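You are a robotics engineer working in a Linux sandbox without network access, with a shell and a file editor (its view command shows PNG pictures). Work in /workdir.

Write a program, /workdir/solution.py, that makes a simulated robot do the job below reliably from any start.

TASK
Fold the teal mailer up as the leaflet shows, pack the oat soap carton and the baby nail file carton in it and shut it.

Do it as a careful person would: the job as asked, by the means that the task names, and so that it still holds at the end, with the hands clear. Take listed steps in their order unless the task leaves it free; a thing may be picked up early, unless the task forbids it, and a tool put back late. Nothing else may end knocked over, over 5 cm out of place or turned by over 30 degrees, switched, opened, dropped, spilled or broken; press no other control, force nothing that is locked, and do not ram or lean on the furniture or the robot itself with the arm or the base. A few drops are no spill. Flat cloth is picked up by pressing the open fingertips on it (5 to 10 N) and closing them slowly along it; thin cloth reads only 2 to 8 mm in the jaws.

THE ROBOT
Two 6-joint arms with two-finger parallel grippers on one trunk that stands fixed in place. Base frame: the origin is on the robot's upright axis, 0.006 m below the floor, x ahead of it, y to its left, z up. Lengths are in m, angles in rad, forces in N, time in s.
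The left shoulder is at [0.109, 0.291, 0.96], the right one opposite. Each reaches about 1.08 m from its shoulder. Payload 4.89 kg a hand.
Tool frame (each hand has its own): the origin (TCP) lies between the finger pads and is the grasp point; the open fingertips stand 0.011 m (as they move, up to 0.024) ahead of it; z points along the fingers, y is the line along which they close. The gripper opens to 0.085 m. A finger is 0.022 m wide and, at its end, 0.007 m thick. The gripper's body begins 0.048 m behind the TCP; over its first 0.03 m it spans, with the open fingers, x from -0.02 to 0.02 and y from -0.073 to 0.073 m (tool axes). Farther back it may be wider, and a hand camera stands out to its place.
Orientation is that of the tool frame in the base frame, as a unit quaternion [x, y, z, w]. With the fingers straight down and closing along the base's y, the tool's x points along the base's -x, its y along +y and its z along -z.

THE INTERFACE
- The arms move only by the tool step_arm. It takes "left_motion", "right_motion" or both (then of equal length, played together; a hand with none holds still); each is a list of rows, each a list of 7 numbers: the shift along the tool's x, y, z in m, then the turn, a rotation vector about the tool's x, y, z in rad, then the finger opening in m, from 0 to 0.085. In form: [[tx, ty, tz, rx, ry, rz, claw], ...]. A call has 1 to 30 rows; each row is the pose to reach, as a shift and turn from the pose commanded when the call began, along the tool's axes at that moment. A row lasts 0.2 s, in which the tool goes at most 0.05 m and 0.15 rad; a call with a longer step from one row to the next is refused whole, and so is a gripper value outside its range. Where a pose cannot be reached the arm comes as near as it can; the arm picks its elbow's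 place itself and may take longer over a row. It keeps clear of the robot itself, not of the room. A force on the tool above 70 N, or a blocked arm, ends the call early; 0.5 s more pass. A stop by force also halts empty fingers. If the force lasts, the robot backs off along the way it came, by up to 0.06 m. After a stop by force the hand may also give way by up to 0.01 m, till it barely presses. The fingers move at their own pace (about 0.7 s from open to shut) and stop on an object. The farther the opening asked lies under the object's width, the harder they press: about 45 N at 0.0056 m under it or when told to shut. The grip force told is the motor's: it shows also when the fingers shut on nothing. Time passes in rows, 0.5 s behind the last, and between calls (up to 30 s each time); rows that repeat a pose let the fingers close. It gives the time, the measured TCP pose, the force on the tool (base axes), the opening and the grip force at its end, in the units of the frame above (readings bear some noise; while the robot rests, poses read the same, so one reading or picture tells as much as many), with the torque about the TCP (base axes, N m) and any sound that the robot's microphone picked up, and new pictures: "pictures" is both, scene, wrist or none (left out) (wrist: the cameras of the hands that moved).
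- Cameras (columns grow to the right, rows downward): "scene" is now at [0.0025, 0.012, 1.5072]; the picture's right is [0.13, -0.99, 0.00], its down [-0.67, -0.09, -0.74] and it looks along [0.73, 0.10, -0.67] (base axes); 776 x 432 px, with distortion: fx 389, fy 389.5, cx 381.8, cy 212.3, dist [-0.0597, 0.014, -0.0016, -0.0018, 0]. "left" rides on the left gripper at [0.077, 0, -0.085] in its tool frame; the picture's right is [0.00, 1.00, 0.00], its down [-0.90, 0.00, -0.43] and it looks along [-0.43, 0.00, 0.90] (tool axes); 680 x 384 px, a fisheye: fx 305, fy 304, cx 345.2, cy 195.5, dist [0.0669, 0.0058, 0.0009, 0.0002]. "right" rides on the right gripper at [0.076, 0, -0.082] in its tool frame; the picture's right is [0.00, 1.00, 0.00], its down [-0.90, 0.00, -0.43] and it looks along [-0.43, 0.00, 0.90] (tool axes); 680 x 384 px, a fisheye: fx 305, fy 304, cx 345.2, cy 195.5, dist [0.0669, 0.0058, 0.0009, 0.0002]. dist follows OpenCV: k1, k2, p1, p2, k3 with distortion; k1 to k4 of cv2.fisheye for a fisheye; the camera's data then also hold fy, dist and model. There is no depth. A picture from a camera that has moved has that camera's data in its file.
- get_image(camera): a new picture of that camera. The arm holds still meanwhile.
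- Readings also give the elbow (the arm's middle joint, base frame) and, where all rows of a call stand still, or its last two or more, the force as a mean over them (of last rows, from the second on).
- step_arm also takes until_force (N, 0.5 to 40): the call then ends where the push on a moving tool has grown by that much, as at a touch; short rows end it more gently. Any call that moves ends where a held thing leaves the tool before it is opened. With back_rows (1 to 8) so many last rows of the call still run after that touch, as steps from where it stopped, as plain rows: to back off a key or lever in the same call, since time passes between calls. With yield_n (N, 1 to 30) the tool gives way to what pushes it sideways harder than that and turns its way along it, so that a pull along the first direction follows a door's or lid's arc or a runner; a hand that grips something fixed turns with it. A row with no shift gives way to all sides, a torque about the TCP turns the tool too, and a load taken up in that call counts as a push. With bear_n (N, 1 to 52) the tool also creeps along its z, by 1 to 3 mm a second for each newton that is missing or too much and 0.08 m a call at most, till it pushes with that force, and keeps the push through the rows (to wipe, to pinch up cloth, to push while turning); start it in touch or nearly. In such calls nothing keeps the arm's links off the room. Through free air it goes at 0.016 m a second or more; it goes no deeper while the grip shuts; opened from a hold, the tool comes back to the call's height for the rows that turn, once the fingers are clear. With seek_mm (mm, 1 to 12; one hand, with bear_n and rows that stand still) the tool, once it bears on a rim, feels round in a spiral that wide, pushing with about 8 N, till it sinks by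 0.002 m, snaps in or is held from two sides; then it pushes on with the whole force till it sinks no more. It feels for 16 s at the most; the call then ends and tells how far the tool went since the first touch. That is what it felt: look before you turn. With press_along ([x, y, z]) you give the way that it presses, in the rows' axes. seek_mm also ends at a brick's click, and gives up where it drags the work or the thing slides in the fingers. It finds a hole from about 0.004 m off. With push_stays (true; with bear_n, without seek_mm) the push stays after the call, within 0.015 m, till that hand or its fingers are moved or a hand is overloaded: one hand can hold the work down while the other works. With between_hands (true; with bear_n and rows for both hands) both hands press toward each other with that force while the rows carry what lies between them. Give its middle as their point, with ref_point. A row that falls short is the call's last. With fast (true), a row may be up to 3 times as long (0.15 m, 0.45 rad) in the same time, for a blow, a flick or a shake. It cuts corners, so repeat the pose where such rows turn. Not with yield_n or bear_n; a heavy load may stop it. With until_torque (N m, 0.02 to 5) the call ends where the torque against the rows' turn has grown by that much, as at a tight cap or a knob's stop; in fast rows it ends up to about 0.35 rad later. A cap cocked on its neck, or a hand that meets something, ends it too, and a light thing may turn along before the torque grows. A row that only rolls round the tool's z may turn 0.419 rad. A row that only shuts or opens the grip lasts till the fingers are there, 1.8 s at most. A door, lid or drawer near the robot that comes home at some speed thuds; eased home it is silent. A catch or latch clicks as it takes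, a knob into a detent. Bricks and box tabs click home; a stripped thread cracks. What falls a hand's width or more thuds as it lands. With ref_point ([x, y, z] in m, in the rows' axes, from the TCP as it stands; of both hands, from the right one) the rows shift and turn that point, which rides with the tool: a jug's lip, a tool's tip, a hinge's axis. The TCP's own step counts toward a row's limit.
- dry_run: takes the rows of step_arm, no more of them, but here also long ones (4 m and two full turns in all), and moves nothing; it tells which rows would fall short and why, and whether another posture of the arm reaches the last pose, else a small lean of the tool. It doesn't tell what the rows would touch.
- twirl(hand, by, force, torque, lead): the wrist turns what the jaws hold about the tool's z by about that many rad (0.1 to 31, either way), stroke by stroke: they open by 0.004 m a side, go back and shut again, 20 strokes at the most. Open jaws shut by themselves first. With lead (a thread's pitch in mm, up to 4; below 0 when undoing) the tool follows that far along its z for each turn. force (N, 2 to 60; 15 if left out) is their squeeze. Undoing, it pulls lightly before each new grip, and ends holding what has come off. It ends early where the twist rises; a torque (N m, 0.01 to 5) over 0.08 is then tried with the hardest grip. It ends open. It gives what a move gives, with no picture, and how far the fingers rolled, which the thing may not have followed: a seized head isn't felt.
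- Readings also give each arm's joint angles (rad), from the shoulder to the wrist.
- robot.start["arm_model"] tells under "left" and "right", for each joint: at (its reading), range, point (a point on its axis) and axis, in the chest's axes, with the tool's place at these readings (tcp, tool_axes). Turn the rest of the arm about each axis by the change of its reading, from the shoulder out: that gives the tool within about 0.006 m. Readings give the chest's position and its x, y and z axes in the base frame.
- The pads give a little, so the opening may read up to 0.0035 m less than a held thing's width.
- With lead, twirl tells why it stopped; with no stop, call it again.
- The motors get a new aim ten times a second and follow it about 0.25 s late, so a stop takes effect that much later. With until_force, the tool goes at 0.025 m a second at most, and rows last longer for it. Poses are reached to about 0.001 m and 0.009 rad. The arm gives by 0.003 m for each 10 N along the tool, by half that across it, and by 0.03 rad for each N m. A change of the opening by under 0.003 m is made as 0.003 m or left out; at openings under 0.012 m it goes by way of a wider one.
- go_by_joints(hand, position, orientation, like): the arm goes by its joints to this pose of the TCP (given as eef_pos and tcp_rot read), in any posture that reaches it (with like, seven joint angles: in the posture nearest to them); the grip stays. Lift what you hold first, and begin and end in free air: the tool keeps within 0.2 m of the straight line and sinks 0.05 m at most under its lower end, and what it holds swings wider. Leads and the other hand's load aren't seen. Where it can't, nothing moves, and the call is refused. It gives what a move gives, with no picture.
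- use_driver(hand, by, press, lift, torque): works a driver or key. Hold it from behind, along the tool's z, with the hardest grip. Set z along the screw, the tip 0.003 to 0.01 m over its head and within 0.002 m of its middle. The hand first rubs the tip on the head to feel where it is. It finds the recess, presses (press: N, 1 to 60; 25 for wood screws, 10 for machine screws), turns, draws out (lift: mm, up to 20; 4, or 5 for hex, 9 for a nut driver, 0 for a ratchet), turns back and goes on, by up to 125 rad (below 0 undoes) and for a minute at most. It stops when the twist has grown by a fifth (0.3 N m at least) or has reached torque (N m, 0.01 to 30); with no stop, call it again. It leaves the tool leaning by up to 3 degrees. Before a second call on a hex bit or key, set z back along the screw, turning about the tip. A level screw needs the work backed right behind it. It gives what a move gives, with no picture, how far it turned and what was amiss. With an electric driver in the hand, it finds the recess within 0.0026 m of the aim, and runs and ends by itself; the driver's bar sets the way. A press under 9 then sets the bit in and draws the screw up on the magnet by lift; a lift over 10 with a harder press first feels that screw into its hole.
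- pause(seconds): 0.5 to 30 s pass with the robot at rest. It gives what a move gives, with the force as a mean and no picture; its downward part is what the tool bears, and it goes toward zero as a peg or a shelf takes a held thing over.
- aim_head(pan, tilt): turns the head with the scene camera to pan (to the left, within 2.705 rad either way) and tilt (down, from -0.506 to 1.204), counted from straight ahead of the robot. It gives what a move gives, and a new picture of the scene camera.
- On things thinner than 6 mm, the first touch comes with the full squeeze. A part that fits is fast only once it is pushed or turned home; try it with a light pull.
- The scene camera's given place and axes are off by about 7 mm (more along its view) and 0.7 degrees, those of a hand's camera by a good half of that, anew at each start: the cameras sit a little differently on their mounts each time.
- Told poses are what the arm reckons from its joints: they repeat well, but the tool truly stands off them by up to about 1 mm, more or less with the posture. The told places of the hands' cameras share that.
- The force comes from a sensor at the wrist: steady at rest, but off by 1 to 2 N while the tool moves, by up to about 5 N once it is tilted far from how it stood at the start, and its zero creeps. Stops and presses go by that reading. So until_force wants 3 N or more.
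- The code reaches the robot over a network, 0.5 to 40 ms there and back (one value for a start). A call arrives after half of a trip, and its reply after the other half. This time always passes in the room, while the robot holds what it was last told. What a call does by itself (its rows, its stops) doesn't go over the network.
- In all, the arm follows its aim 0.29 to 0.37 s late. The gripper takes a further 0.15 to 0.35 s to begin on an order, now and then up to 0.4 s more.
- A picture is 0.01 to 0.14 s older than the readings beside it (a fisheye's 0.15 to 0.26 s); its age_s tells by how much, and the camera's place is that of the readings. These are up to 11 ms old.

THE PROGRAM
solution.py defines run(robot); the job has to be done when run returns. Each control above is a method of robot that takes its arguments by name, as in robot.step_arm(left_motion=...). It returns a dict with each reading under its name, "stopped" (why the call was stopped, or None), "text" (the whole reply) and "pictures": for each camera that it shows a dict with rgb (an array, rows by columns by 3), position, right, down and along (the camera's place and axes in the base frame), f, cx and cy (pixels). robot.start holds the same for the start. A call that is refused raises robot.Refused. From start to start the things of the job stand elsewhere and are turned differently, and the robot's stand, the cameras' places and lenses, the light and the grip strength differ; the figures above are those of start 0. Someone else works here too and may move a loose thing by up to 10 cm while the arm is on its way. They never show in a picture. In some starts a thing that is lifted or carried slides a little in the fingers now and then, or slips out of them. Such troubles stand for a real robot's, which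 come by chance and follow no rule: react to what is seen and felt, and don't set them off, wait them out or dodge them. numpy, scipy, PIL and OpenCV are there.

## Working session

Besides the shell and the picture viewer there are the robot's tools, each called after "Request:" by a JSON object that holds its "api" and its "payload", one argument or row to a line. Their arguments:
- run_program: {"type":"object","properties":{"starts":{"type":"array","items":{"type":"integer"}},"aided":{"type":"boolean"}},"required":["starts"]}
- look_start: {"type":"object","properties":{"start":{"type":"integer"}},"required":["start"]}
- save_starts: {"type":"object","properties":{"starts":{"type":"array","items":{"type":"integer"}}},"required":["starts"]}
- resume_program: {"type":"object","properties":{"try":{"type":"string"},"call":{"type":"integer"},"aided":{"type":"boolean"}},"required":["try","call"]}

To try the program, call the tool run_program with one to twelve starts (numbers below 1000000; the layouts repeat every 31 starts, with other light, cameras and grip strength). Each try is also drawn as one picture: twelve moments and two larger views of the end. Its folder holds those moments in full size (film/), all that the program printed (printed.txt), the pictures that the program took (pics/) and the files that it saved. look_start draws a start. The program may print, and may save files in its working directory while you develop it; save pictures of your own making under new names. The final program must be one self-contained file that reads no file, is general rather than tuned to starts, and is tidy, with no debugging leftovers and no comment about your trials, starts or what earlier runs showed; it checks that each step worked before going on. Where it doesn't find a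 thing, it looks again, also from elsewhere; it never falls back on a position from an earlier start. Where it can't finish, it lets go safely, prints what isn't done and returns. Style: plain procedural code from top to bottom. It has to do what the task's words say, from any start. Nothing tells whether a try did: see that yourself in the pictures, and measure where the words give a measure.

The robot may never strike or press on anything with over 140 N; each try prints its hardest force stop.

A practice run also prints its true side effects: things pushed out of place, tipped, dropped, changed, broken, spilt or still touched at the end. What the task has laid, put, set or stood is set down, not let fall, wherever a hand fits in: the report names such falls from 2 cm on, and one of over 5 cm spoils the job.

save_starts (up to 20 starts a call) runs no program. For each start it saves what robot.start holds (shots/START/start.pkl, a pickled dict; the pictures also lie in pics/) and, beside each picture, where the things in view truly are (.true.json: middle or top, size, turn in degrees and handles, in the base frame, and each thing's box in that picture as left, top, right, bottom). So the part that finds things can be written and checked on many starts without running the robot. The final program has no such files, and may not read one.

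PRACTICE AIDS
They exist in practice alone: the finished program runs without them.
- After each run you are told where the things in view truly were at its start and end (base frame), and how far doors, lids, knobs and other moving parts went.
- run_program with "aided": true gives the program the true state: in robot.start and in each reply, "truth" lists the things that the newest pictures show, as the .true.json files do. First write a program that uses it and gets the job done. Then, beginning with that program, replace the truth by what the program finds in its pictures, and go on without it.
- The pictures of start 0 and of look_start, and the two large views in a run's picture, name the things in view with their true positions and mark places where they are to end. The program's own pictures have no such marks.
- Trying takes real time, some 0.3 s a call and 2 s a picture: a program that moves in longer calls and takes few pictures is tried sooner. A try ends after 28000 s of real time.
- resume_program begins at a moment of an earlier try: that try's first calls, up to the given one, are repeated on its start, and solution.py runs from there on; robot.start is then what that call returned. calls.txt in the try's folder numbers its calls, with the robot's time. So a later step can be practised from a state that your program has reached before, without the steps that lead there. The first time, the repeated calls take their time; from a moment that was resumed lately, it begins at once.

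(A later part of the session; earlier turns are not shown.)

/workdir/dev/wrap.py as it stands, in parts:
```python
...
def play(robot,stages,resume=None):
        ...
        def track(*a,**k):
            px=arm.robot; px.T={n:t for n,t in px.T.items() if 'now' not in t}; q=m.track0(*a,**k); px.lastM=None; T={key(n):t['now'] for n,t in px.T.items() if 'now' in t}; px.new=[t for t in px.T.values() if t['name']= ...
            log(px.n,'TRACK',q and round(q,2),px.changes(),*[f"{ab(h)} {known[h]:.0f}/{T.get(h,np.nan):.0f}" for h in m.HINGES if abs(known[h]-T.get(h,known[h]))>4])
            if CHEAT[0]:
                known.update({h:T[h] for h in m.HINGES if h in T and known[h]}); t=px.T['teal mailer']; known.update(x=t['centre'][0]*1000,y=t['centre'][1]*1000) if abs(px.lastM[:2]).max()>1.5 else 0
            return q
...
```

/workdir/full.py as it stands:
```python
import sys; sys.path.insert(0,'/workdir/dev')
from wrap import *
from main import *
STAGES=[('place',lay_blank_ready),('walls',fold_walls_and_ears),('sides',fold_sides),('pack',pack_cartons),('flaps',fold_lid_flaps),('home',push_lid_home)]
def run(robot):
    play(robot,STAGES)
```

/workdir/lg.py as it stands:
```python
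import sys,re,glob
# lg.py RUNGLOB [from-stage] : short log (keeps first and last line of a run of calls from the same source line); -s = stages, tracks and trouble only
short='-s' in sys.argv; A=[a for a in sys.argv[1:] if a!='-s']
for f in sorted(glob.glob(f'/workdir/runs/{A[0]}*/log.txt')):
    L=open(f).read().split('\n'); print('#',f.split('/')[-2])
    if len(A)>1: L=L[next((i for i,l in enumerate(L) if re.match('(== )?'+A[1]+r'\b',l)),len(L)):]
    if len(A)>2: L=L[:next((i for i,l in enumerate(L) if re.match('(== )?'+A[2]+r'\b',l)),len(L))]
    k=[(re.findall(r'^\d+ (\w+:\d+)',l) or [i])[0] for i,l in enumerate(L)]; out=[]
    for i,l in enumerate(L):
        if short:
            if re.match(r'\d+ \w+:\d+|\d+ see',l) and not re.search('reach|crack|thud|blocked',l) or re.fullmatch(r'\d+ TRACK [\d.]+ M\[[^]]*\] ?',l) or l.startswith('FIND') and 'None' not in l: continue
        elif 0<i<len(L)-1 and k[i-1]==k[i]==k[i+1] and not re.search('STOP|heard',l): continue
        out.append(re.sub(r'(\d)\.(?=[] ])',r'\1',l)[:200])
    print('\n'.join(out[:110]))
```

Request:
{"api": "run_program", "payload": {
  "starts": [0,1,27,13],
  "aided": true
}}

```text
start 0: the program ran to its end; ended at 317 s after 165 calls; force stops 0; side effects: gift box is still touched; gift box left side is still touched; gift box left inner is still touched; picture: runs/052_start0/film.png
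truly, at the start (base frame, m): teal mailer middle [0.777, 0.3, 0.748], turned -110.0 degrees; oat soap carton middle [0.978, 0.012, 0.76], turned -155.0 degrees; teal mailer inside top [0.781, 0.298, 0.749], turned -110.0 degrees; baby nail file carton middle [0.887, -0.03, 0.759], turned -155.0 degrees; teal mailer left front ear middle [0.736, 0.438, 0.748], turned to -0.0 degrees (shut 90.0, open 0.0); teal mailer front wall middle [0.695, 0.33, 0.748], turned to -0.0 degrees (shut 90.0, open 0.0); teal mailer left outer wall middle [0.821, 0.417, 0.748], turned to 0.0 degrees (shut 90.0, open 0.0); teal mailer left wall top middle [0.833, 0.45, 0.748], turned to -0.0 degrees (shut 90.0, open 0.0); teal mailer left inner wall middle [0.845, 0.482, 0.748], turned to -0.0 degrees (shut 90.0, open 0.0); teal mailer right inner wall middle [0.71, 0.118, 0.748], turned to -0.0 degrees (shut 90.0, open 0.0); teal mailer right front ear middle [0.656, 0.222, 0.748], turned to -0.0 degrees (shut 90.0, open 0.0); teal mailer right wall top middle [0.722, 0.15, 0.748], turned to -0.0 degrees (shut 90.0, open 0.0)
truly, at the end (base frame, m): teal mailer middle [0.734, 0.225, 0.748], turned -85.0 degrees; teal mailer inside top [0.738, 0.226, 0.749], turned -85.0 degrees; baby nail file carton middle [0.887, -0.03, 0.759], turned -155.0 degrees; teal mailer left inner wall middle [0.727, 0.312, 0.781], turned to 102.4 degrees (shut 90.0, open 0.0); teal mailer left outer wall middle [0.726, 0.318, 0.779], turned to 90.4 degrees (shut 90.0, open 0.0); teal mailer left wall top middle [0.727, 0.314, 0.811], turned to 77.9 degrees (shut 90.0, open 0.0); teal mailer left front ear middle [0.691, 0.312, 0.781], turned to 90.0 degrees (shut 90.0, open 0.0); teal mailer right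 front ear middle [0.706, 0.126, 0.78], turned to 75.2 degrees (shut 90.0, open 0.0); teal mailer right back ear middle [0.778, 0.133, 0.78], turned to 76.2 degrees (shut 90.0, open 0.0); teal mailer front wall middle [0.674, 0.22, 0.779], turned to 83.0 degrees (shut 90.0, open 0.0); teal mailer back wall middle [0.794, 0.23, 0.779], turned to 83.0 degrees (shut 90.0, open 0.0); teal mailer right outer wall middle [0.744, 0.101, 0.748], turned to 0.4 degrees (shut 90.0, open 0.0); teal mailer left lid wing middle [0.814, 0.335, 0.86], turned to 25.7 degrees (shut 90.0, open 0.0); teal mailer right wall top middle [0.747, 0.066, 0.748], turned to 0.0 degrees (shut 90.0, open 0.0); teal mailer lid middle [0.831, 0.233, 0.854], turned to -30.0 degrees (shut 90.0, open 0.0); teal mailer right lid wing middle [0.84, 0.128, 0.854], turned to 0.0 degrees (shut 90.0, open 0.0)
truly, parts that move: teal mailer left front ear turns from 90 (shut) to 0 (open) degrees: -0 at the start, -0 to 144.1 on the way, 90 at the end; teal mailer front wall turns from 90 (shut) to 0 (open) degrees: -0 at the start, -0 to 127.4 on the way, 83 at the end; teal mailer left outer wall turns from 90 (shut) to 0 (open) degrees: 0 at the start, 0 to 90.5 on the way, 90.4 at the end; teal mailer left wall top turns from 90 (shut) to 0 (open) degrees: -0 at the start, -0.3 to 77.9 on the way, 77.9 at the end; teal mailer left inner wall turns from 90 (shut) to 0 (open) degrees: -0 at the start, -0 to 139.8 on the way, 102.4 at the end; teal mailer right inner wall turns from 90 (shut) to 0 (open) degrees: -0 at the start, -0 to -0 on the way, -0 at the end; teal mailer right front ear turns from 90 (shut) to 0 (open) degrees: -0 at the start, -0 to 141.9 on the way, 75.2 at the end; teal mailer right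 wall top turns from 90 (shut) to 0 (open) degrees: -0 at the start, -0 to -0 on the way, 0 at the end

start 1: the program ran to its end; ended at 630 s after 342 calls; force stops 0; side effects: none; picture: runs/052_start1/film.png
truly, at the start (base frame, m): teal mailer middle [0.728, -0.158, 0.734], turned -135.0 degrees; oat soap carton middle [0.726, -0.555, 0.747], turned 90.0 degrees; teal mailer inside top [0.731, -0.161, 0.735], turned -135.0 degrees; baby nail file carton middle [0.726, -0.466, 0.745], turned 90.0 degrees; teal mailer front wall middle [0.666, -0.096, 0.734], turned to -0.0 degrees (shut 90.0, open 0.0); teal mailer right inner wall middle [0.592, -0.296, 0.734], turned to -0.0 degrees (shut 90.0, open 0.0); teal mailer right front ear middle [0.586, -0.179, 0.734], turned to -0.0 degrees (shut 90.0, open 0.0); teal mailer left front ear middle [0.748, -0.015, 0.734], turned to -0.0 degrees (shut 90.0, open 0.0); gift tray middle [0.726, -0.511, 0.737], turned 90.0 degrees; teal mailer right wall top middle [0.616, -0.271, 0.734], turned to -0.0 degrees (shut 90.0, open 0.0); teal mailer right outer wall middle [0.64, -0.247, 0.734], turned to 0.0 degrees (shut 90.0, open 0.0); teal mailer right back ear middle [0.709, -0.3, 0.734], turned to 0.0 degrees (shut 90.0, open 0.0); teal mailer left outer wall middle [0.816, -0.069, 0.734], turned to 0.0 degrees (shut 90.0, open 0.0); teal mailer right lid wing middle [0.779, -0.356, 0.734], turned to 0.0 degrees (shut 90.0, open 0.0); teal mailer left wall top middle [0.841, -0.044, 0.734], turned to -0.0 degrees (shut 90.0, open 0.0); teal mailer left inner wall middle [0.865, -0.02, 0.734], turned to -0.0 degrees (shut 90.0, open 0.0)
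truly, at the end (base frame, m): teal mailer left wall top middle [0.749, 0.08, 0.797], turned to 84.5 degrees (shut 90.0, open 0.0); teal mailer right wall top middle [0.733, -0.1, 0.797], turned to 84.7 degrees (shut 90.0, open 0.0); teal mailer left outer wall middle [0.75, 0.083, 0.765], turned to 89.6 degrees (shut 90.0, open 0.0); teal mailer right outer wall middle [0.733, -0.103, 0.765], turned to 89.6 degrees (shut 90.0, open 0.0); teal mailer left lid wing middle [0.75, 0.072, 0.771], turned to 89.0 degrees (shut 90.0, open 0.0); teal mailer left inner wall middle [0.749, 0.076, 0.766], turned to 94.8 degrees (shut 90.0, open 0.0); teal mailer right lid wing middle [0.735, -0.092, 0.771], turned to 89.0 degrees (shut 90.0, open 0.0); teal mailer right inner wall middle [0.734, -0.096, 0.766], turned to 94.6 degrees (shut 90.0, open 0.0); teal mailer lid middle [0.742, -0.01, 0.794], turned to 91.2 degrees (shut 90.0, open 0.0); teal mailer front wall middle [0.685, -0.005, 0.765], turned to 89.2 degrees (shut 90.0, open 0.0); gift tray middle [0.726, -0.511, 0.737], turned 90.0 degrees
truly, parts that move: teal mailer front wall turns from 90 (shut) to 0 (open) degrees: -0 at the start, -0 to 128.9 on the way, 89.2 at the end; teal mailer right inner wall turns from 90 (shut) to 0 (open) degrees: -0 at the start, -0 to 138.8 on the way, 94.6 at the end; teal mailer right front ear turns from 90 (shut) to 0 (open) degrees: -0 at the start, -0 to 141.6 on the way, 89.5 at the end; teal mailer left front ear turns from 90 (shut) to 0 (open) degrees: -0 at the start, -0 to 142.7 on the way, 89.5 at the end; teal mailer right wall top turns from 90 (shut) to 0 (open) degrees: -0 at the start, -0.1 to 86 on the way, 84.7 at the end; teal mailer right outer wall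 turns from 90 (shut) to 0 (open) degrees: 0 at the start, 0 to 90.5 on the way, 89.6 at the end; teal mailer right back ear turns from 90 (shut) to 0 (open) degrees: 0 at the start, 0 to 142.4 on the way, 89.5 at the end; teal mailer left outer wall turns from 90 (shut) to 0 (open) degrees: 0 at the start, 0 to 90.5 on the way, 89.6 at the end

start 27: the program ran to its end; ended at 20 s after 17 calls; force stops 0; side effects: none; picture: runs/052_start27/film.png
truly, at the start (base frame, m): teal mailer middle [0.792, 0.249, 0.749], turned -49.0 degrees; oat soap carton middle [1.019, -0.081, 0.763], turned 109.0 degrees; teal mailer inside top [0.795, 0.251, 0.751], turned -49.0 degrees; baby nail file carton middle [0.989, 0.006, 0.761], turned 109.0 degrees; teal mailer left inner wall middle [0.664, 0.395, 0.749], turned to -0.0 degrees (shut 90.0, open 0.0); teal mailer left wall top middle [0.687, 0.369, 0.749], turned to -0.0 degrees (shut 90.0, open 0.0); teal mailer left outer wall middle [0.71, 0.343, 0.749], turned to 0.0 degrees (shut 90.0, open 0.0); teal mailer left front ear middle [0.651, 0.278, 0.749], turned to -0.0 degrees (shut 90.0, open 0.0); teal mailer left back ear middle [0.781, 0.392, 0.749], turned to 0.0 degrees (shut 90.0, open 0.0); teal mailer left lid wing middle [0.854, 0.443, 0.749], turned to 0.0 degrees (shut 90.0, open 0.0); teal mailer front wall middle [0.726, 0.191, 0.749], turned to -0.0 degrees (shut 90.0, open 0.0); teal mailer back wall middle [0.858, 0.307, 0.749], turned to -0.0 degrees (shut 90.0, open 0.0); teal mailer lid middle [0.923, 0.364, 0.749], turned to -0.0 degrees (shut 90.0, open 0.0)
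truly, at the end (base frame, m): teal mailer middle [0.792, 0.249, 0.749], turned -49.0 degrees; oat soap carton middle [1.019, -0.081, 0.763], turned 109.0 degrees; teal mailer inside top [0.795, 0.251, 0.751], turned -49.0 degrees; baby nail file carton middle [0.989, 0.006, 0.761], turned 109.0 degrees; teal mailer left back ear middle [0.781, 0.392, 0.749], turned to 0.0 degrees (shut 90.0, open 0.0); teal mailer left wall top middle [0.687, 0.369, 0.749], turned to -0.0 degrees (shut 90.0, open 0.0); teal mailer left outer wall middle [0.71, 0.343, 0.749], turned to 0.0 degrees (shut 90.0, open 0.0); teal mailer left inner wall middle [0.664, 0.395, 0.749], turned to -0.0 degrees (shut 90.0, open 0.0); teal mailer right front ear middle [0.802, 0.105, 0.749], turned to -0.0 degrees (shut 90.0, open 0.0); teal mailer left lid wing middle [0.854, 0.443, 0.749], turned to 0.0 degrees (shut 90.0, open 0.0); teal mailer right wall top middle [0.897, 0.129, 0.749], turned to -0.0 degrees (shut 90.0, open 0.0); teal mailer right outer wall middle [0.874, 0.155, 0.749], turned to 0.0 degrees (shut 90.0, open 0.0); teal mailer right inner wall middle [0.92, 0.103, 0.749], turned to -0.0 degrees (shut 90.0, open 0.0); teal mailer left front ear middle [0.651, 0.278, 0.749], turned to -0.0 degrees (shut 90.0, open 0.0); teal mailer back wall middle [0.858, 0.307, 0.749], turned to -0.0 degrees (shut 90.0, open 0.0); teal mailer front wall middle [0.726, 0.191, 0.749], turned to -0.0 degrees (shut 90.0, open 0.0)
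truly, parts that move: teal mailer left inner wall turns from 90 (shut) to 0 (open) degrees: -0 at the start, -0 to -0 on the way, -0 at the end; teal mailer left wall top turns from 90 (shut) to 0 (open) degrees: -0 at the start, -0 to -0 on the way, -0 at the end; teal mailer left outer wall turns from 90 (shut) to 0 (open) degrees: 0 at the start, 0 to 0 on the way, 0 at the end; teal mailer left front ear turns from 90 (shut) to 0 (open) degrees: -0 at the start, -0 to -0 on the way, -0 at the end; teal mailer left back ear turns from 90 (shut) to 0 (open) degrees: 0 at the start, 0 to 0 on the way, 0 at the end; teal mailer left lid wing turns from 90 (shut) to 0 (open) degrees: 0 at the start, 0 to 0 on the way, 0 at the end; teal mailer front wall turns from 90 (shut) to 0 (open) degrees: -0 at the start, -0 to -0 on the way, -0 at the end; teal mailer back wall turns from 90 (shut) to 0 (open) degrees: -0 at the start, -0 to -0 on the way, -0 at the end

start 13: the program ran to its end; ended at 627 s after 350 calls; force stops 0; side effects: none; picture: runs/052_start13/film.png
truly, at the start (base frame, m): teal mailer middle [0.708, 0.298, 0.749], turned -90.0 degrees; oat soap carton middle [0.974, 0.016, 0.761], turned 156.0 degrees; teal mailer inside top [0.712, 0.298, 0.75], turned -90.0 degrees; baby nail file carton middle [0.891, 0.053, 0.76], turned 156.0 degrees; teal mailer left front ear middle [0.622, 0.413, 0.749], turned to -0.0 degrees (shut 90.0, open 0.0); teal mailer front wall middle [0.621, 0.298, 0.749], turned to -0.0 degrees (shut 90.0, open 0.0); teal mailer left outer wall middle [0.709, 0.423, 0.749], turned to 0.0 degrees (shut 90.0, open 0.0); teal mailer left wall top middle [0.709, 0.457, 0.749], turned to -0.0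 degrees (shut 90.0, open 0.0); teal mailer left inner wall middle [0.709, 0.492, 0.749], turned to -0.0 degrees (shut 90.0, open 0.0); teal mailer right inner wall middle [0.708, 0.103, 0.749], turned to -0.0 degrees (shut 90.0, open 0.0); teal mailer right front ear middle [0.621, 0.183, 0.749], turned to -0.0 degrees (shut 90.0, open 0.0); teal mailer right wall top middle [0.708, 0.138, 0.749], turned to -0.0 degrees (shut 90.0, open 0.0); teal mailer left back ear middle [0.795, 0.412, 0.749], turned to 0.0 degrees (shut 90.0, open 0.0); teal mailer right outer wall middle [0.708, 0.173, 0.749], turned to 0.0 degrees (shut 90.0, open 0.0)
truly, at the end (base frame, m): teal mailer left wall top middle [0.694, 0.372, 0.812], turned to 83.3 degrees (shut 90.0, open 0.0); teal mailer right wall top middle [0.716, 0.192, 0.812], turned to 84.1 degrees (shut 90.0, open 0.0); teal mailer left outer wall middle [0.694, 0.375, 0.78], turned to 89.6 degrees (shut 90.0, open 0.0); teal mailer left lid wing middle [0.696, 0.364, 0.786], turned to 89.0 degrees (shut 90.0, open 0.0); teal mailer right outer wall middle [0.716, 0.189, 0.78], turned to 89.6 degrees (shut 90.0, open 0.0); teal mailer left inner wall middle [0.695, 0.368, 0.782], turned to 96.0 degrees (shut 90.0, open 0.0); teal mailer right lid wing middle [0.716, 0.2, 0.786], turned to 89.0 degrees (shut 90.0, open 0.0); teal mailer right inner wall middle [0.715, 0.196, 0.781], turned to 95.2 degrees (shut 90.0, open 0.0); teal mailer lid middle [0.705, 0.282, 0.809], turned to 91.2 degrees (shut 90.0, open 0.0); teal mailer front wall middle [0.648, 0.275, 0.78], turned to 89.2 degrees (shut 90.0, open 0.0); gift tray middle [0.932, 0.034, 0.752], turned 156.0 degrees
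truly, parts that move: teal mailer left front ear turns from 90 (shut) to 0 (open) degrees: -0 at the start, -0 to 145.4 on the way, 89.5 at the end; teal mailer front wall turns from 90 (shut) to 0 (open) degrees: -0 at the start, -0 to 128.8 on the way, 89.2 at the end; teal mailer left outer wall turns from 90 (shut) to 0 (open) degrees: 0 at the start, 0 to 90.5 on the way, 89.6 at the end; teal mailer left wall top turns from 90 (shut) to 0 (open) degrees: -0 at the start, -0.2 to 84.8 on the way, 83.3 at the end; teal mailer left inner wall turns from 90 (shut) to 0 (open) degrees: -0 at the start, -0 to 141 on the way, 96 at the end; teal mailer right inner wall turns from 90 (shut) to 0 (open) degrees: -0 at the start, -0 to 140.4 on the way, 95.2 at the end; teal mailer right front ear turns from 90 (shut) to 0 (open) degrees: -0 at the start, -0 to 143 on the way, 89.5 at the end; teal mailer right wall top turns from 90 (shut) to 0 (open) degrees: -0 at the start, -0 to 85.5 on the way, 84.1 at the end
```

```bash
cd /workdir; python lg.py 052 -s
```

```text
# 052_start0
== place @0 t=0 real=0
== walls @23 t=40 real=62
102 TRACK 0.91 M[1.2 0.2 0.5 -0.1 0 ] lw 37/32
== sides @102 t=199 real=380
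120 TRACK 0.95 M[0.2 -0.2 0.5 -0.2 0 ] li 26/22
FAILED sides Trouble('the left tabs did not click')

# 052_start1
== place @0 t=0 real=0
== walls @22 t=38 real=62
94 TRACK 0.91 M[1.4 0.3 -0.2 0.5 0 ] lw 35/31
101 TRACK 0.95 M[1.5 0.1 -0.2 0.5 0 ] lw 37/31
== sides @101 t=196 real=371
171 TRACK 0.89 M[-0.7 -1.5 -0.2 0.9 0 ] lt 90/85 li 90/94
176 TRACK 0.96 M[0.3 -1.4 -0.2 -0.1 0 ] lt 90/85 li 90/94
188 TRACK 0.95 M[0.3 -1.1 -0.2 0.9 0 ] lt 90/85 li 90/94
194 TRACK 0.88 M[0.9 -1 -0.2 -0.1 0 ] lt 90/85 li 90/95
225 TRACK 0.81 M[-0.7 -1.2 -0.2 0.1 0 ] lt 90/85 li 90/95 rt 90/85 ri 90/94
== pack @225 t=411 real=796
232 reach_round:1106 r[454.5 45.6 139.6] F[0.1 -0.3 -0.2] g63.6/0.1 
234 reach_round:1106 r[454.6 43.7 64.5] F[0.3 -0.5 -0.1] g63.6/0.1 
236 reach_round:1111 r[454.1 43.3 9.8] F[0.1 -0.5 0.5] g63.6/0.0 
SLID [0.2 0 0.2]
253 TRACK 0.85 M[-1.5 -1.2 -0.2 0.3 0 ] lt 90/85 li 90/95 rt 90/85 ri 90/94
SLID None
263 reach_round:1106 r[542.3 55.5 141.1] F[0.5 -0.5 0.1] g74.5/0.0 
265 reach_round:1106 r[542.3 55.1 66 ] F[0.5 -0.6 0.3] g74.5/0.1 
267 reach_round:1111 r[541.3 56 11.1] F[0.5 -0.7 0.4] g74.5/0.0 
SLID [0.5 -4.5 0.5]
283 TRACK 0.85 M[-1.4 -1.2 -0.2 0.3 0 ] lt 90/85 li 90/95 rt 90/85 ri 90/94
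SLID [-0.5 -4.6 1.8]
== flaps @291 t=535 real=939
294 TRACK 0.83 M[-0.4 -1.4 -0.2 0.2 0 ] lt 90/85 li 90/95 rt 90/85 ri 90/94
297 TRACK 0.84 M[-0.4 -1.3 -0.2 0.2 0 ] lt 90/85 li 90/95 rt 90/85 ri 90/94
302 TRACK 0.82 M[2 0.3 -0.2 -0.2 0 ] lt 90/85 li 90/95 rt 90/85
310 TRACK 0.79 M[0.3 -0.5 -0.2 0.1 0 ] lt 90/85 rt 90/85 ri 90/95
313 TRACK 0.86 M[-0.5 -1.4 -0.2 -0.1 0 ] lt 90/85 li 90/95 rt 90/85 ri 90/95
== home @316 t=585 real=1086
320 TRACK 0.81 M[-0 -0.7 -0.2 0.2 0 ] lt 90/85 li 90/95 rt 90/85 ri 90/95
342 TRACK 0.73 M[-0.6 -1.4 -0.2 0.3 0 ] lt 90/84 li 90/95 rt 90/85 ri 90/95
== END @342 t=630 real=1188

# 052_start13
== place @0 t=0 real=0
== walls @22 t=37 real=55
== sides @101 t=188 real=363
169 TRACK 0.86 M[-1.2 -0.8 1.9 0 0 ] lt 90/84 li 90/96
174 TRACK 0.97 M[0.6 -0.9 1.9 0.1 0 ] lt 90/84 li 90/96
186 TRACK 0.97 M[0.5 -0.4 1.9 0.1 0 ] lt 90/84 li 90/96
192 TRACK 0.95 M[0.9 0.4 1.9 0.2 0 ] lt 90/84 li 90/96
225 TRACK 0.83 M[0.4 -0.5 1.9 -0.1 0 ] lt 90/84 li 90/96 rt 90/84 ri 90/95
== pack @225 t=396 real=769
233 reach_round:1106 l[260.2 142 140.7] F[-0.4 -0.6 0.7] g68.3/0.1 
235 reach_round:1106 l[260.9 143 65.7] F[0.2 0.2 -0.1] g68.3/0.2 
237 reach_round:1111 l[264.7 139.3 10.8] F[-0.1 -0.3 0.7] g68.3/0.0 
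SLID [-0.4 0.6 -0.2]
254 TRACK 0.97 M[-2.4 -1.7 1.9 0.2 0 ] lt 90/84 li 90/96 rt 90/84
SLID [-0.7 -0.9 -0.5]
271 reach_round:1106 r[290.8 123.6 137.8] F[0.4 -0.4 -0.4] g70.8/0.1 
273 reach_round:1106 r[272.4 137.8 67.3] F[-0.1 -0.2 -0.1] g73.9/0.1 
275 reach_round:1111 r[258.9 148.1 15.1] F[0.2 -0.7 0.2] g73.9/0.0 
SLID [-0.3 -0.2 -1 ]
291 TRACK 0.84 M[-1.1 -0.7 1.9 -0.1 0 ] lt 90/84 li 90/96 rt 90/84 ri 90/95
SLID [-0.5 -0.9 -0.8]
== flaps @299 t=535 real=929
302 TRACK 0.82 M[-1 -0.5 1.9 -0.1 0 ] lt 90/84 li 90/96 rt 90/84 ri 90/95
305 TRACK 0.8 M[-2.4 0.1 1.9 -0.2 0 ] lt 90/84 li 90/96 rt 90/84 ri 90/95
310 TRACK 0.83 M[2 -0.4 1.9 -0.3 0 ] lt 90/84 li 90/96 rt 90/84 ri 90/95
318 TRACK 0.79 M[0.1 0.2 1.9 0.3 0 ] lt 90/83 rt 90/84 ri 90/95
321 TRACK 0.84 M[-1.9 -0.4 1.9 -0.2 0 ] lt 90/83 li 90/96 rt 90/84 ri 90/95
== home @324 t=584 real=1080
328 TRACK 0.79 M[-1.8 0.3 1.9 -0.3 0 ] lt 90/83 li 90/96 rt 90/84 ri 90/95
350 TRACK 0.59 M[0.6 -0.1 1.9 -0.1 0 ] lid 69/91 lt 90/83 li 90/96 rt 90/84 ri 90/95
== END @350 t=627 real=1175

# 052_start27
== place @0 t=0 real=0
3 slide_blank:739 l[-163.5 -0.5 140.5] F[-0.8 -0.6 0.1] g85.1/0.1 r[173 -120.3 147.3] F[0.9 0.5 -0.3] g85.1/0.0 right hand out of reach, : row 19 (row 19: joint 3 at its end (1 is at the shoulder); sh
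4 slide_blank:739 l[-163.6 -0.5 140.3] F[-1 -0.5 0.2] g85.1/0.1 r[172.2 -118.8 146.3] F[1.1 1.3 -0.5] g85.1/0.0 right hand out of reach, : row 1 (row 1: joint 3 at its end (1 is at the shoulder); shor
5 slide_blank:739 l[-163.6 -0.5 140.3] F[-0.7 -0.5 0.2] g85.1/0.1 r[171.8 -117 146.4] F[0.7 1.5 0 ] g85.1/0.0 right hand out of reach, : row 1 (row 1: joint 3 at its end (1 is at the shoulder); short 
6 slide_blank:739 l[-163.6 -0.5 140.3] F[-1 -0.6 0.2] g85.1/0.1 r[171 -116.6 145.6] F[-0.2 1.4 -0.4] g85.1/0.1 right hand out of reach, : row 1 (row 1: joint 3 at its end (1 is at the shoulder); short
7 slide_blank:739 r[169.5 -115.6 144.5] F[0.8 0.8 0.7] g85.1/0.0 right hand out of reach, : row 1 (row 1: joint 3 at its end (1 is at the shoulder); short by 0.037 m and 0.052 rad) 
8 slide_blank:739 r[169.2 -114.5 144.4] F[1 1 0.7] g85.1/0.0 right hand out of reach, : row 1 (row 1: joint 3 at its end (1 is at the shoulder); short by 0.036 m and 0.035 rad) 
9 slide_blank:739 r[169 -114.2 144.1] F[0.7 0.5 0.7] g85.1/0.0 right hand out of reach, : row 1 (row 1: joint 3 at its end (1 is at the shoulder); short by 0.035 m and 0.035 rad) 
12 slide_blank:748 l[-148.8 40.1 81.9] F[-0.7 -0.7 0 ] g44.0/0.2 r[154.7 -106.2 115.9] F[1.2 1.4 -0.3] g44.5/0.1 right hand out of reach, : row 2 (row 2: joint 3 at its end (1 is at the shoulder); sho
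13 slide_blank:748 l[-145.4 50.6 67.4] F[-0.5 -0.1 0.3] g44.0/0.0 r[151.9 -104.3 105.2] F[1 1.3 -0.6] g44.5/0.1 right hand out of reach, : row 1 (row 1: joint 3 at its end (1 is at the shoulder); shor
14 slide_blank:748 l[-143.2 56.3 59.7] F[-0.3 -0.4 0 ] g44.0/0.1 r[148.8 -102.3 93.7] F[0.4 0.9 -0.1] g44.5/0.1 right hand out of reach, : row 1 (row 1: joint 3 at its end (1 is at the shoulder); shor
FAILED place Trouble('a hand was stopped on its way')
```

```bash
cd /workdir; sed -i "s/for h in m.HINGES if abs(known\[h\]/for h in m.HINGES if h not in known['locked'] and abs(known[h]/" dev/wrap.py; sed -i "s/'reach|crack/'of reach|crack/" lg.py; sed -n '/^12[1-9] /,$p' runs/052_start0/log.txt | cut -c1-170; for s in 1 13; do echo; grep seat_side runs/052_start$s/log.txt | cut -c1-150; done
```

```text
121 lift_off:615 r[40.2 -2.3 24.5] F[-0.9 -0.5 0.8] g30.0/0.0 STOP stopped in row 3 (right hand): the held thing left the tool 
122 lift_off:615 r[40.3 -1.2 44.8] F[-1.9 -0.4 1.5] g30.0/0.0 
123 square_walls:920 r[95.3 0.6 76.1] F[-1.3 0.2 0.2] g84.4/0.0 
124 square_walls:922 r[95.4 0.9 65.7] F[-1.8 0.8 2.5] g84.4/0.3 STOP 
125 square_walls:925 r[95.4 -0.1 64.9] F[-0.3 0.1 5.9] g78.8/1.4 back=67
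126 square_walls:925 r[95.5 -0.1 62.8] F[-1.3 -0.1 7.4] g69.6/1.3 front=75 back=73
127 square_walls:925 r[95.4 0.1 60.9] F[-0.9 -0.1 7.2] g64.4/1.7 back=78 front=80
128 square_walls:925 r[95.3 -0.5 59.8] F[-1.3 0.2 6. ] g59.2/0.7 front=82 back=80
129 square_walls:925 r[95.3 -0.2 57.3] F[-1. -0.2 6. ] g54.0/0.5 front=87 back=85
130 square_walls:925 r[95.4 -0.3 55.6] F[-0.9 -0.4 6.8] g46.8/0.3 back=88 front=90
131 square_walls:925 r[95.1 -0.4 53.3] F[-0.7 -0.6 7.4] g42.0/0.2 back=91 lo=32
132 square_walls:925 r[95.2 -0.7 50.9] F[-1.4 0.5 7.2] g36.4/0.0 lid=-29
133 square_walls:925 r[95.3 -0.1 48.2] F[-1. -0.4 7.6] g33.6/0.0 
134 roll_side:945 l[-212.2 0. 23.8] F[0.2 -1.3 -4.5] g14.0/0.2 
135 roll_side:947 l[-94.3 -0.5 90.7] F[-0.4 -1.5 -4.4] g60.0/0.0 M[0.2 -0.2 1.5 -0.2 1. ] li=32 lt=6 lo=83 lfe=89 lbe=89 lw=26
136 roll_side:950 l[-79.3 -0.1 80.8] F[0.5 -0.9 -2.4] g60.0/1.1 M[0.2 -0.2 0.5 -0.2 0. ] li=39 lt=10 lo=87
137 roll_side:950 l[-76.4 0.3 72.8] F[1. -1.8 -0.9] g60.4/0.7 lt=13 li=51
138 roll_side:950 l[-75.4 0.1 63.9] F[1. -0.8 -2. ] g58.4/0.8 li=63
139 roll_side:950 l[-75. -0.6 57.8] F[1.7 -2.3 -1.2] g52.8/1.4 li=79
140 roll_side:950 l[-75.5 -0.5 54.1] F[1.4 -0.4 -0.1] g46.8/0.7 li=91
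141 roll_side:950 l[-76.5 -0.5 50.3] F[-0.4 -1.4 -1. ] g44.0/0.4 lt=11 li=100
142 roll_side:950 l[-77.8 -0.3 46.6] F[0.5 -0.3 -0.1] g40.0/0.0 li=109
143 roll_side:950 l[-80.3 -0.2 43.1] F[0.5 0.6 0.6] g35.2/0.1 li=120
144 roll_side:950 l[-81.3 -0.5 40.2] F[3.3 0.1 2.2] g29.2/5.9 lt=6 li=132
145 roll_side:950 l[-84.2 -0. 37.9] F[1.1 -1.3 0. ] g24.8/0.5 STOP stopped in row 2 (left hand): the held thing left the tool M[-1.8 -1. 0.5 -0.2 0. ] lt=9 li=138 lo=90 r
146 roll_side:950 l[-84.9 -0.1 36.9] F[0.2 -0.8 1.4] g24.8/0.4 li=140
147 roll_side:950 l[-88.2 0.4 35.3] F[1.1 -0.3 2.4] g20.4/15.7 M[-4.8 0.2 0.5 -0.2 0. ] lt=17 rfe=76 rbe=77
148 fold_side:979 l[-92.4 0.1 33.7] F[-2.9 -0.8 4.5] g13.2/22.5 lt=43 li=128
149 lift_off:615 r[95.6 -0.9 67.4] F[-1. 0.1 -0.1] g30.4/0.1 M[-3.8 0.1 0.5 -0.2 0. ] lt=47
150 lift_off:615 r[94.4 0.4 64.1] F[-1.4 1. 0.1] g30.4/0.0 li=126
151 hold_down:600 r[39.7 0.4 18.6] F[-1.3 -0.1 1.4] g30.4/0.0 M[-2.8 0. 0.5 -0.2 0. ] lt=51
152 hold_down:601 r[39.8 0.8 6.4] F[-1.5 -0.6 1.8] g30.4/0.1 STOP 
153 hold_down:603 r[39.2 0.8 5.6] F[1.9 -7.3 31.6] g28.4/5.5 M[-2.7 1. 0.5 0.8 0. ] li=123
154 fold_side:983 l[-89.7 -0.4 34.1] F[2. -0. -0.5] g15.6/1.4 lt=42 li=126 front=85 back=85
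155 seat_side:961 l[-91.1 35.1 29.8] F[-2.2 -0.1 -0.4] g12.0/13.2 STOP stopped in row 9 (left hand): the held thing left the tool M[-2.5 3. 0.5 0.8 0. ] lt=51
156 seat_side:961 l[-92.4 35.3 29.9] F[-5.3 -1. 1.9] g9.6/21.6 li=123 lt=56 front=82 back=82
157 seat_side:962 l[-92.6 35.5 29.7] F[-8.8 -6.8 32.7] g9.2/20.4 li=120 lt=60
158 seat_side:965 l[-92.5 35.3 29.5] F[-9.1 -7.4 41. ] g9.2/20.8 
159 seat_side:965 l[-92.5 35.5 29.1] F[-9.3 -8.3 47.9] g9.2/21.2 li=117 lt=62
160 seat_side:965 l[-92.3 35.9 28. ] F[-8.2 -9.4 54.6] g9.2/21.7 li=108 lt=72
161 seat_side:966 l[-92.3 36.1 27.2] F[-6.6 -9.3 55.7] g9.6/22.1 li=103 lt=78
162 seat_side:967 l[-92.3 36.1 27. ] F[-6.2 -3.1 8.5] g9.6/22.2 
FAILED sides Trouble('the left tabs did not click')

154 seat_side:961 l[-90.6 35.4 30. ] F[2.1 -2.5 1.3] g10.4/7.9 M[-1.6 0.2 -0.2 -0.7 0. ] lt=56
155 seat_side:962 l[-91.1 36. 28.6] F[-2.1 -6.4 27.8] g9.1/19.7 li=120 lt=60
156 seat_side:965 l[-91. 36. 28.3] F[-2.6 -7.4 33.7] g9.1/19.7 
157 seat_side:965 l[-91.3 36.9 25.9] F[-2.3 -8. 35.3] g9.1/21.0 
158 seat_side:965 l[-91. 37.2 23.1] F[-3.5 -4.9 37.6] g9.1/21.8 
159 seat_side:965 l[-91.2 37.8 20.1] F[-3.5 -5.2 41. ] g9.1/20.5 li=118 lt=62
160 seat_side:965 l[-91.4 37.6 19. ] F[-3.2 -6.8 46.6] g9.7/20.9 li=109 lt=71
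161 seat_side:965 l[-91. 37.5 17.5] F[-2.5 -6.8 51.6] g9.7/21.8 heard: click, click li=99 lt=82
162 seat_side:966 l[-91.1 37.5 16.6] F[-2.9 -7. 54.6] g9.7/21.5 li=95 lt=86 back=87 front=87
163 seat_side:967 l[-91.2 36.9 18.7] F[0.5 2.7 -1.9] g9.7/21.4 M[-1.6 0.2 0.8 0.3 1. ]
210 seat_side:961 r[89.4 33.3 28.6] F[-0.2 -9.6 2.9] g11.2/13.1 M[1.5 2.1 -0.2 1.9 0. ] ri=124 rt=52
211 seat_side:962 r[90.2 36.4 18.7] F[2.5 -4.2 13.5] g10.1/7.4 ri=121 rt=58
212 seat_side:965 r[90. 36.3 18. ] F[2.2 -1.8 18.7] g10.1/5.9 rt=60
213 seat_side:965 r[90.4 36. 16.4] F[4.9 -3.6 24.1] g10.1/7.0 ri=110 rt=70
214 seat_side:965 r[90.1 35.6 15.3] F[4.7 -6.4 32. ] g10.1/7.6 ri=103 rt=78
215 seat_side:965 r[90.2 35.2 14.3] F[5.5 -6.8 38.2] g10.1/8.2 heard: click, click ri=100 rt=81
216 seat_side:966 r[90.2 35.2 13.7] F[5.3 -5.8 40.4] g10.1/7.7 ri=95 rt=86
217 seat_side:967 r[90. 35.8 18. ] F[1.4 -4.4 -9.4] g10.1/6.4 M[1.5 2.1 0.8 1.9 1. ]

152 seat_side:961 l[-90.4 33.6 30.3] F[3.6 -6.7 0.7] g10.4/13.3 lt=54
153 seat_side:962 l[-91.2 34.3 19.5] F[2.1 -4.2 13.9] g9.2/10.1 li=116 lt=64 back=82 front=82
154 seat_side:965 l[-91.2 34. 18.6] F[-0.1 -4.6 22.9] g9.2/5.0 li=113 lt=67
155 seat_side:965 l[-91.1 34.1 18.6] F[-0. -4.6 29.2] g9.2/5.0 
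156 seat_side:965 l[-91.2 34.1 18.4] F[-0.1 -5.2 37.5] g9.2/5.7 li=111 lt=69
157 seat_side:965 l[-91.2 34.2 18.1] F[-0.1 -5.4 46. ] g9.2/5.6 li=109 lt=71
158 seat_side:965 l[-91. 34.2 17.6] F[0.1 -5.3 54.3] g9.5/6.4 li=104 lt=76
159 seat_side:966 l[-91.1 34.4 16.6] F[0.1 -5.6 57. ] g9.5/6.5 heard: click, click M[-0.7 1.3 1.9 0.4 0. ] li=97 lt=84
160 seat_side:967 l[-90.7 35.4 16.9] F[0.7 -2.1 0. ] g9.5/5.6 STOP stopped in row 2 (left hand): the held thing left the tool M[-0.7 1.3 1.9 -0.6 0. ]
161 seat_side:967 l[-90.4 35.4 20.6] F[-0.5 0.7 -4.5] g9.5/5.9 M[-0.7 1.3 2.9 -0.6 1. ]
208 seat_side:961 r[89.1 31.2 31. ] F[1.2 -15.5 8.4] g11.5/14.5 M[1. 6.5 1.9 3.2 0. ] ri=125 rt=51
209 seat_side:962 r[90. 32.8 28.5] F[6.5 -14.6 29.9] g10.4/11.4 ri=121 rt=58
210 seat_side:965 r[89.5 35.3 20.6] F[2.6 -7.3 23.4] g10.9/7.6 
211 seat_side:965 r[89.5 35.3 20.2] F[3.5 -9.2 28.7] g10.9/7.2 ri=119 rt=61
212 seat_side:965 r[89.5 35.3 19.8] F[4.1 -9.9 35.5] g10.9/8.7 rt=63
213 seat_side:965 r[89.5 35.2 19.2] F[4.9 -10.7 40.7] g10.9/9.3 ri=114 rt=66
214 seat_side:965 r[89.3 35.2 18.3] F[5.2 -10.6 47.1] g10.9/9.7 ri=110 rt=70
215 seat_side:965 r[89.5 35.2 16.9] F[6.7 -10.4 51.3] g10.9/9.7 heard: click, click ri=100 rt=80
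216 seat_side:966 r[89.4 35.1 16.5] F[7.4 -10.6 54. ] g10.9/10.1 ri=95 rt=85
217 seat_side:967 r[89.6 35. 16.6] F[0.2 -3.7 -5.3] g10.9/8.7 
```

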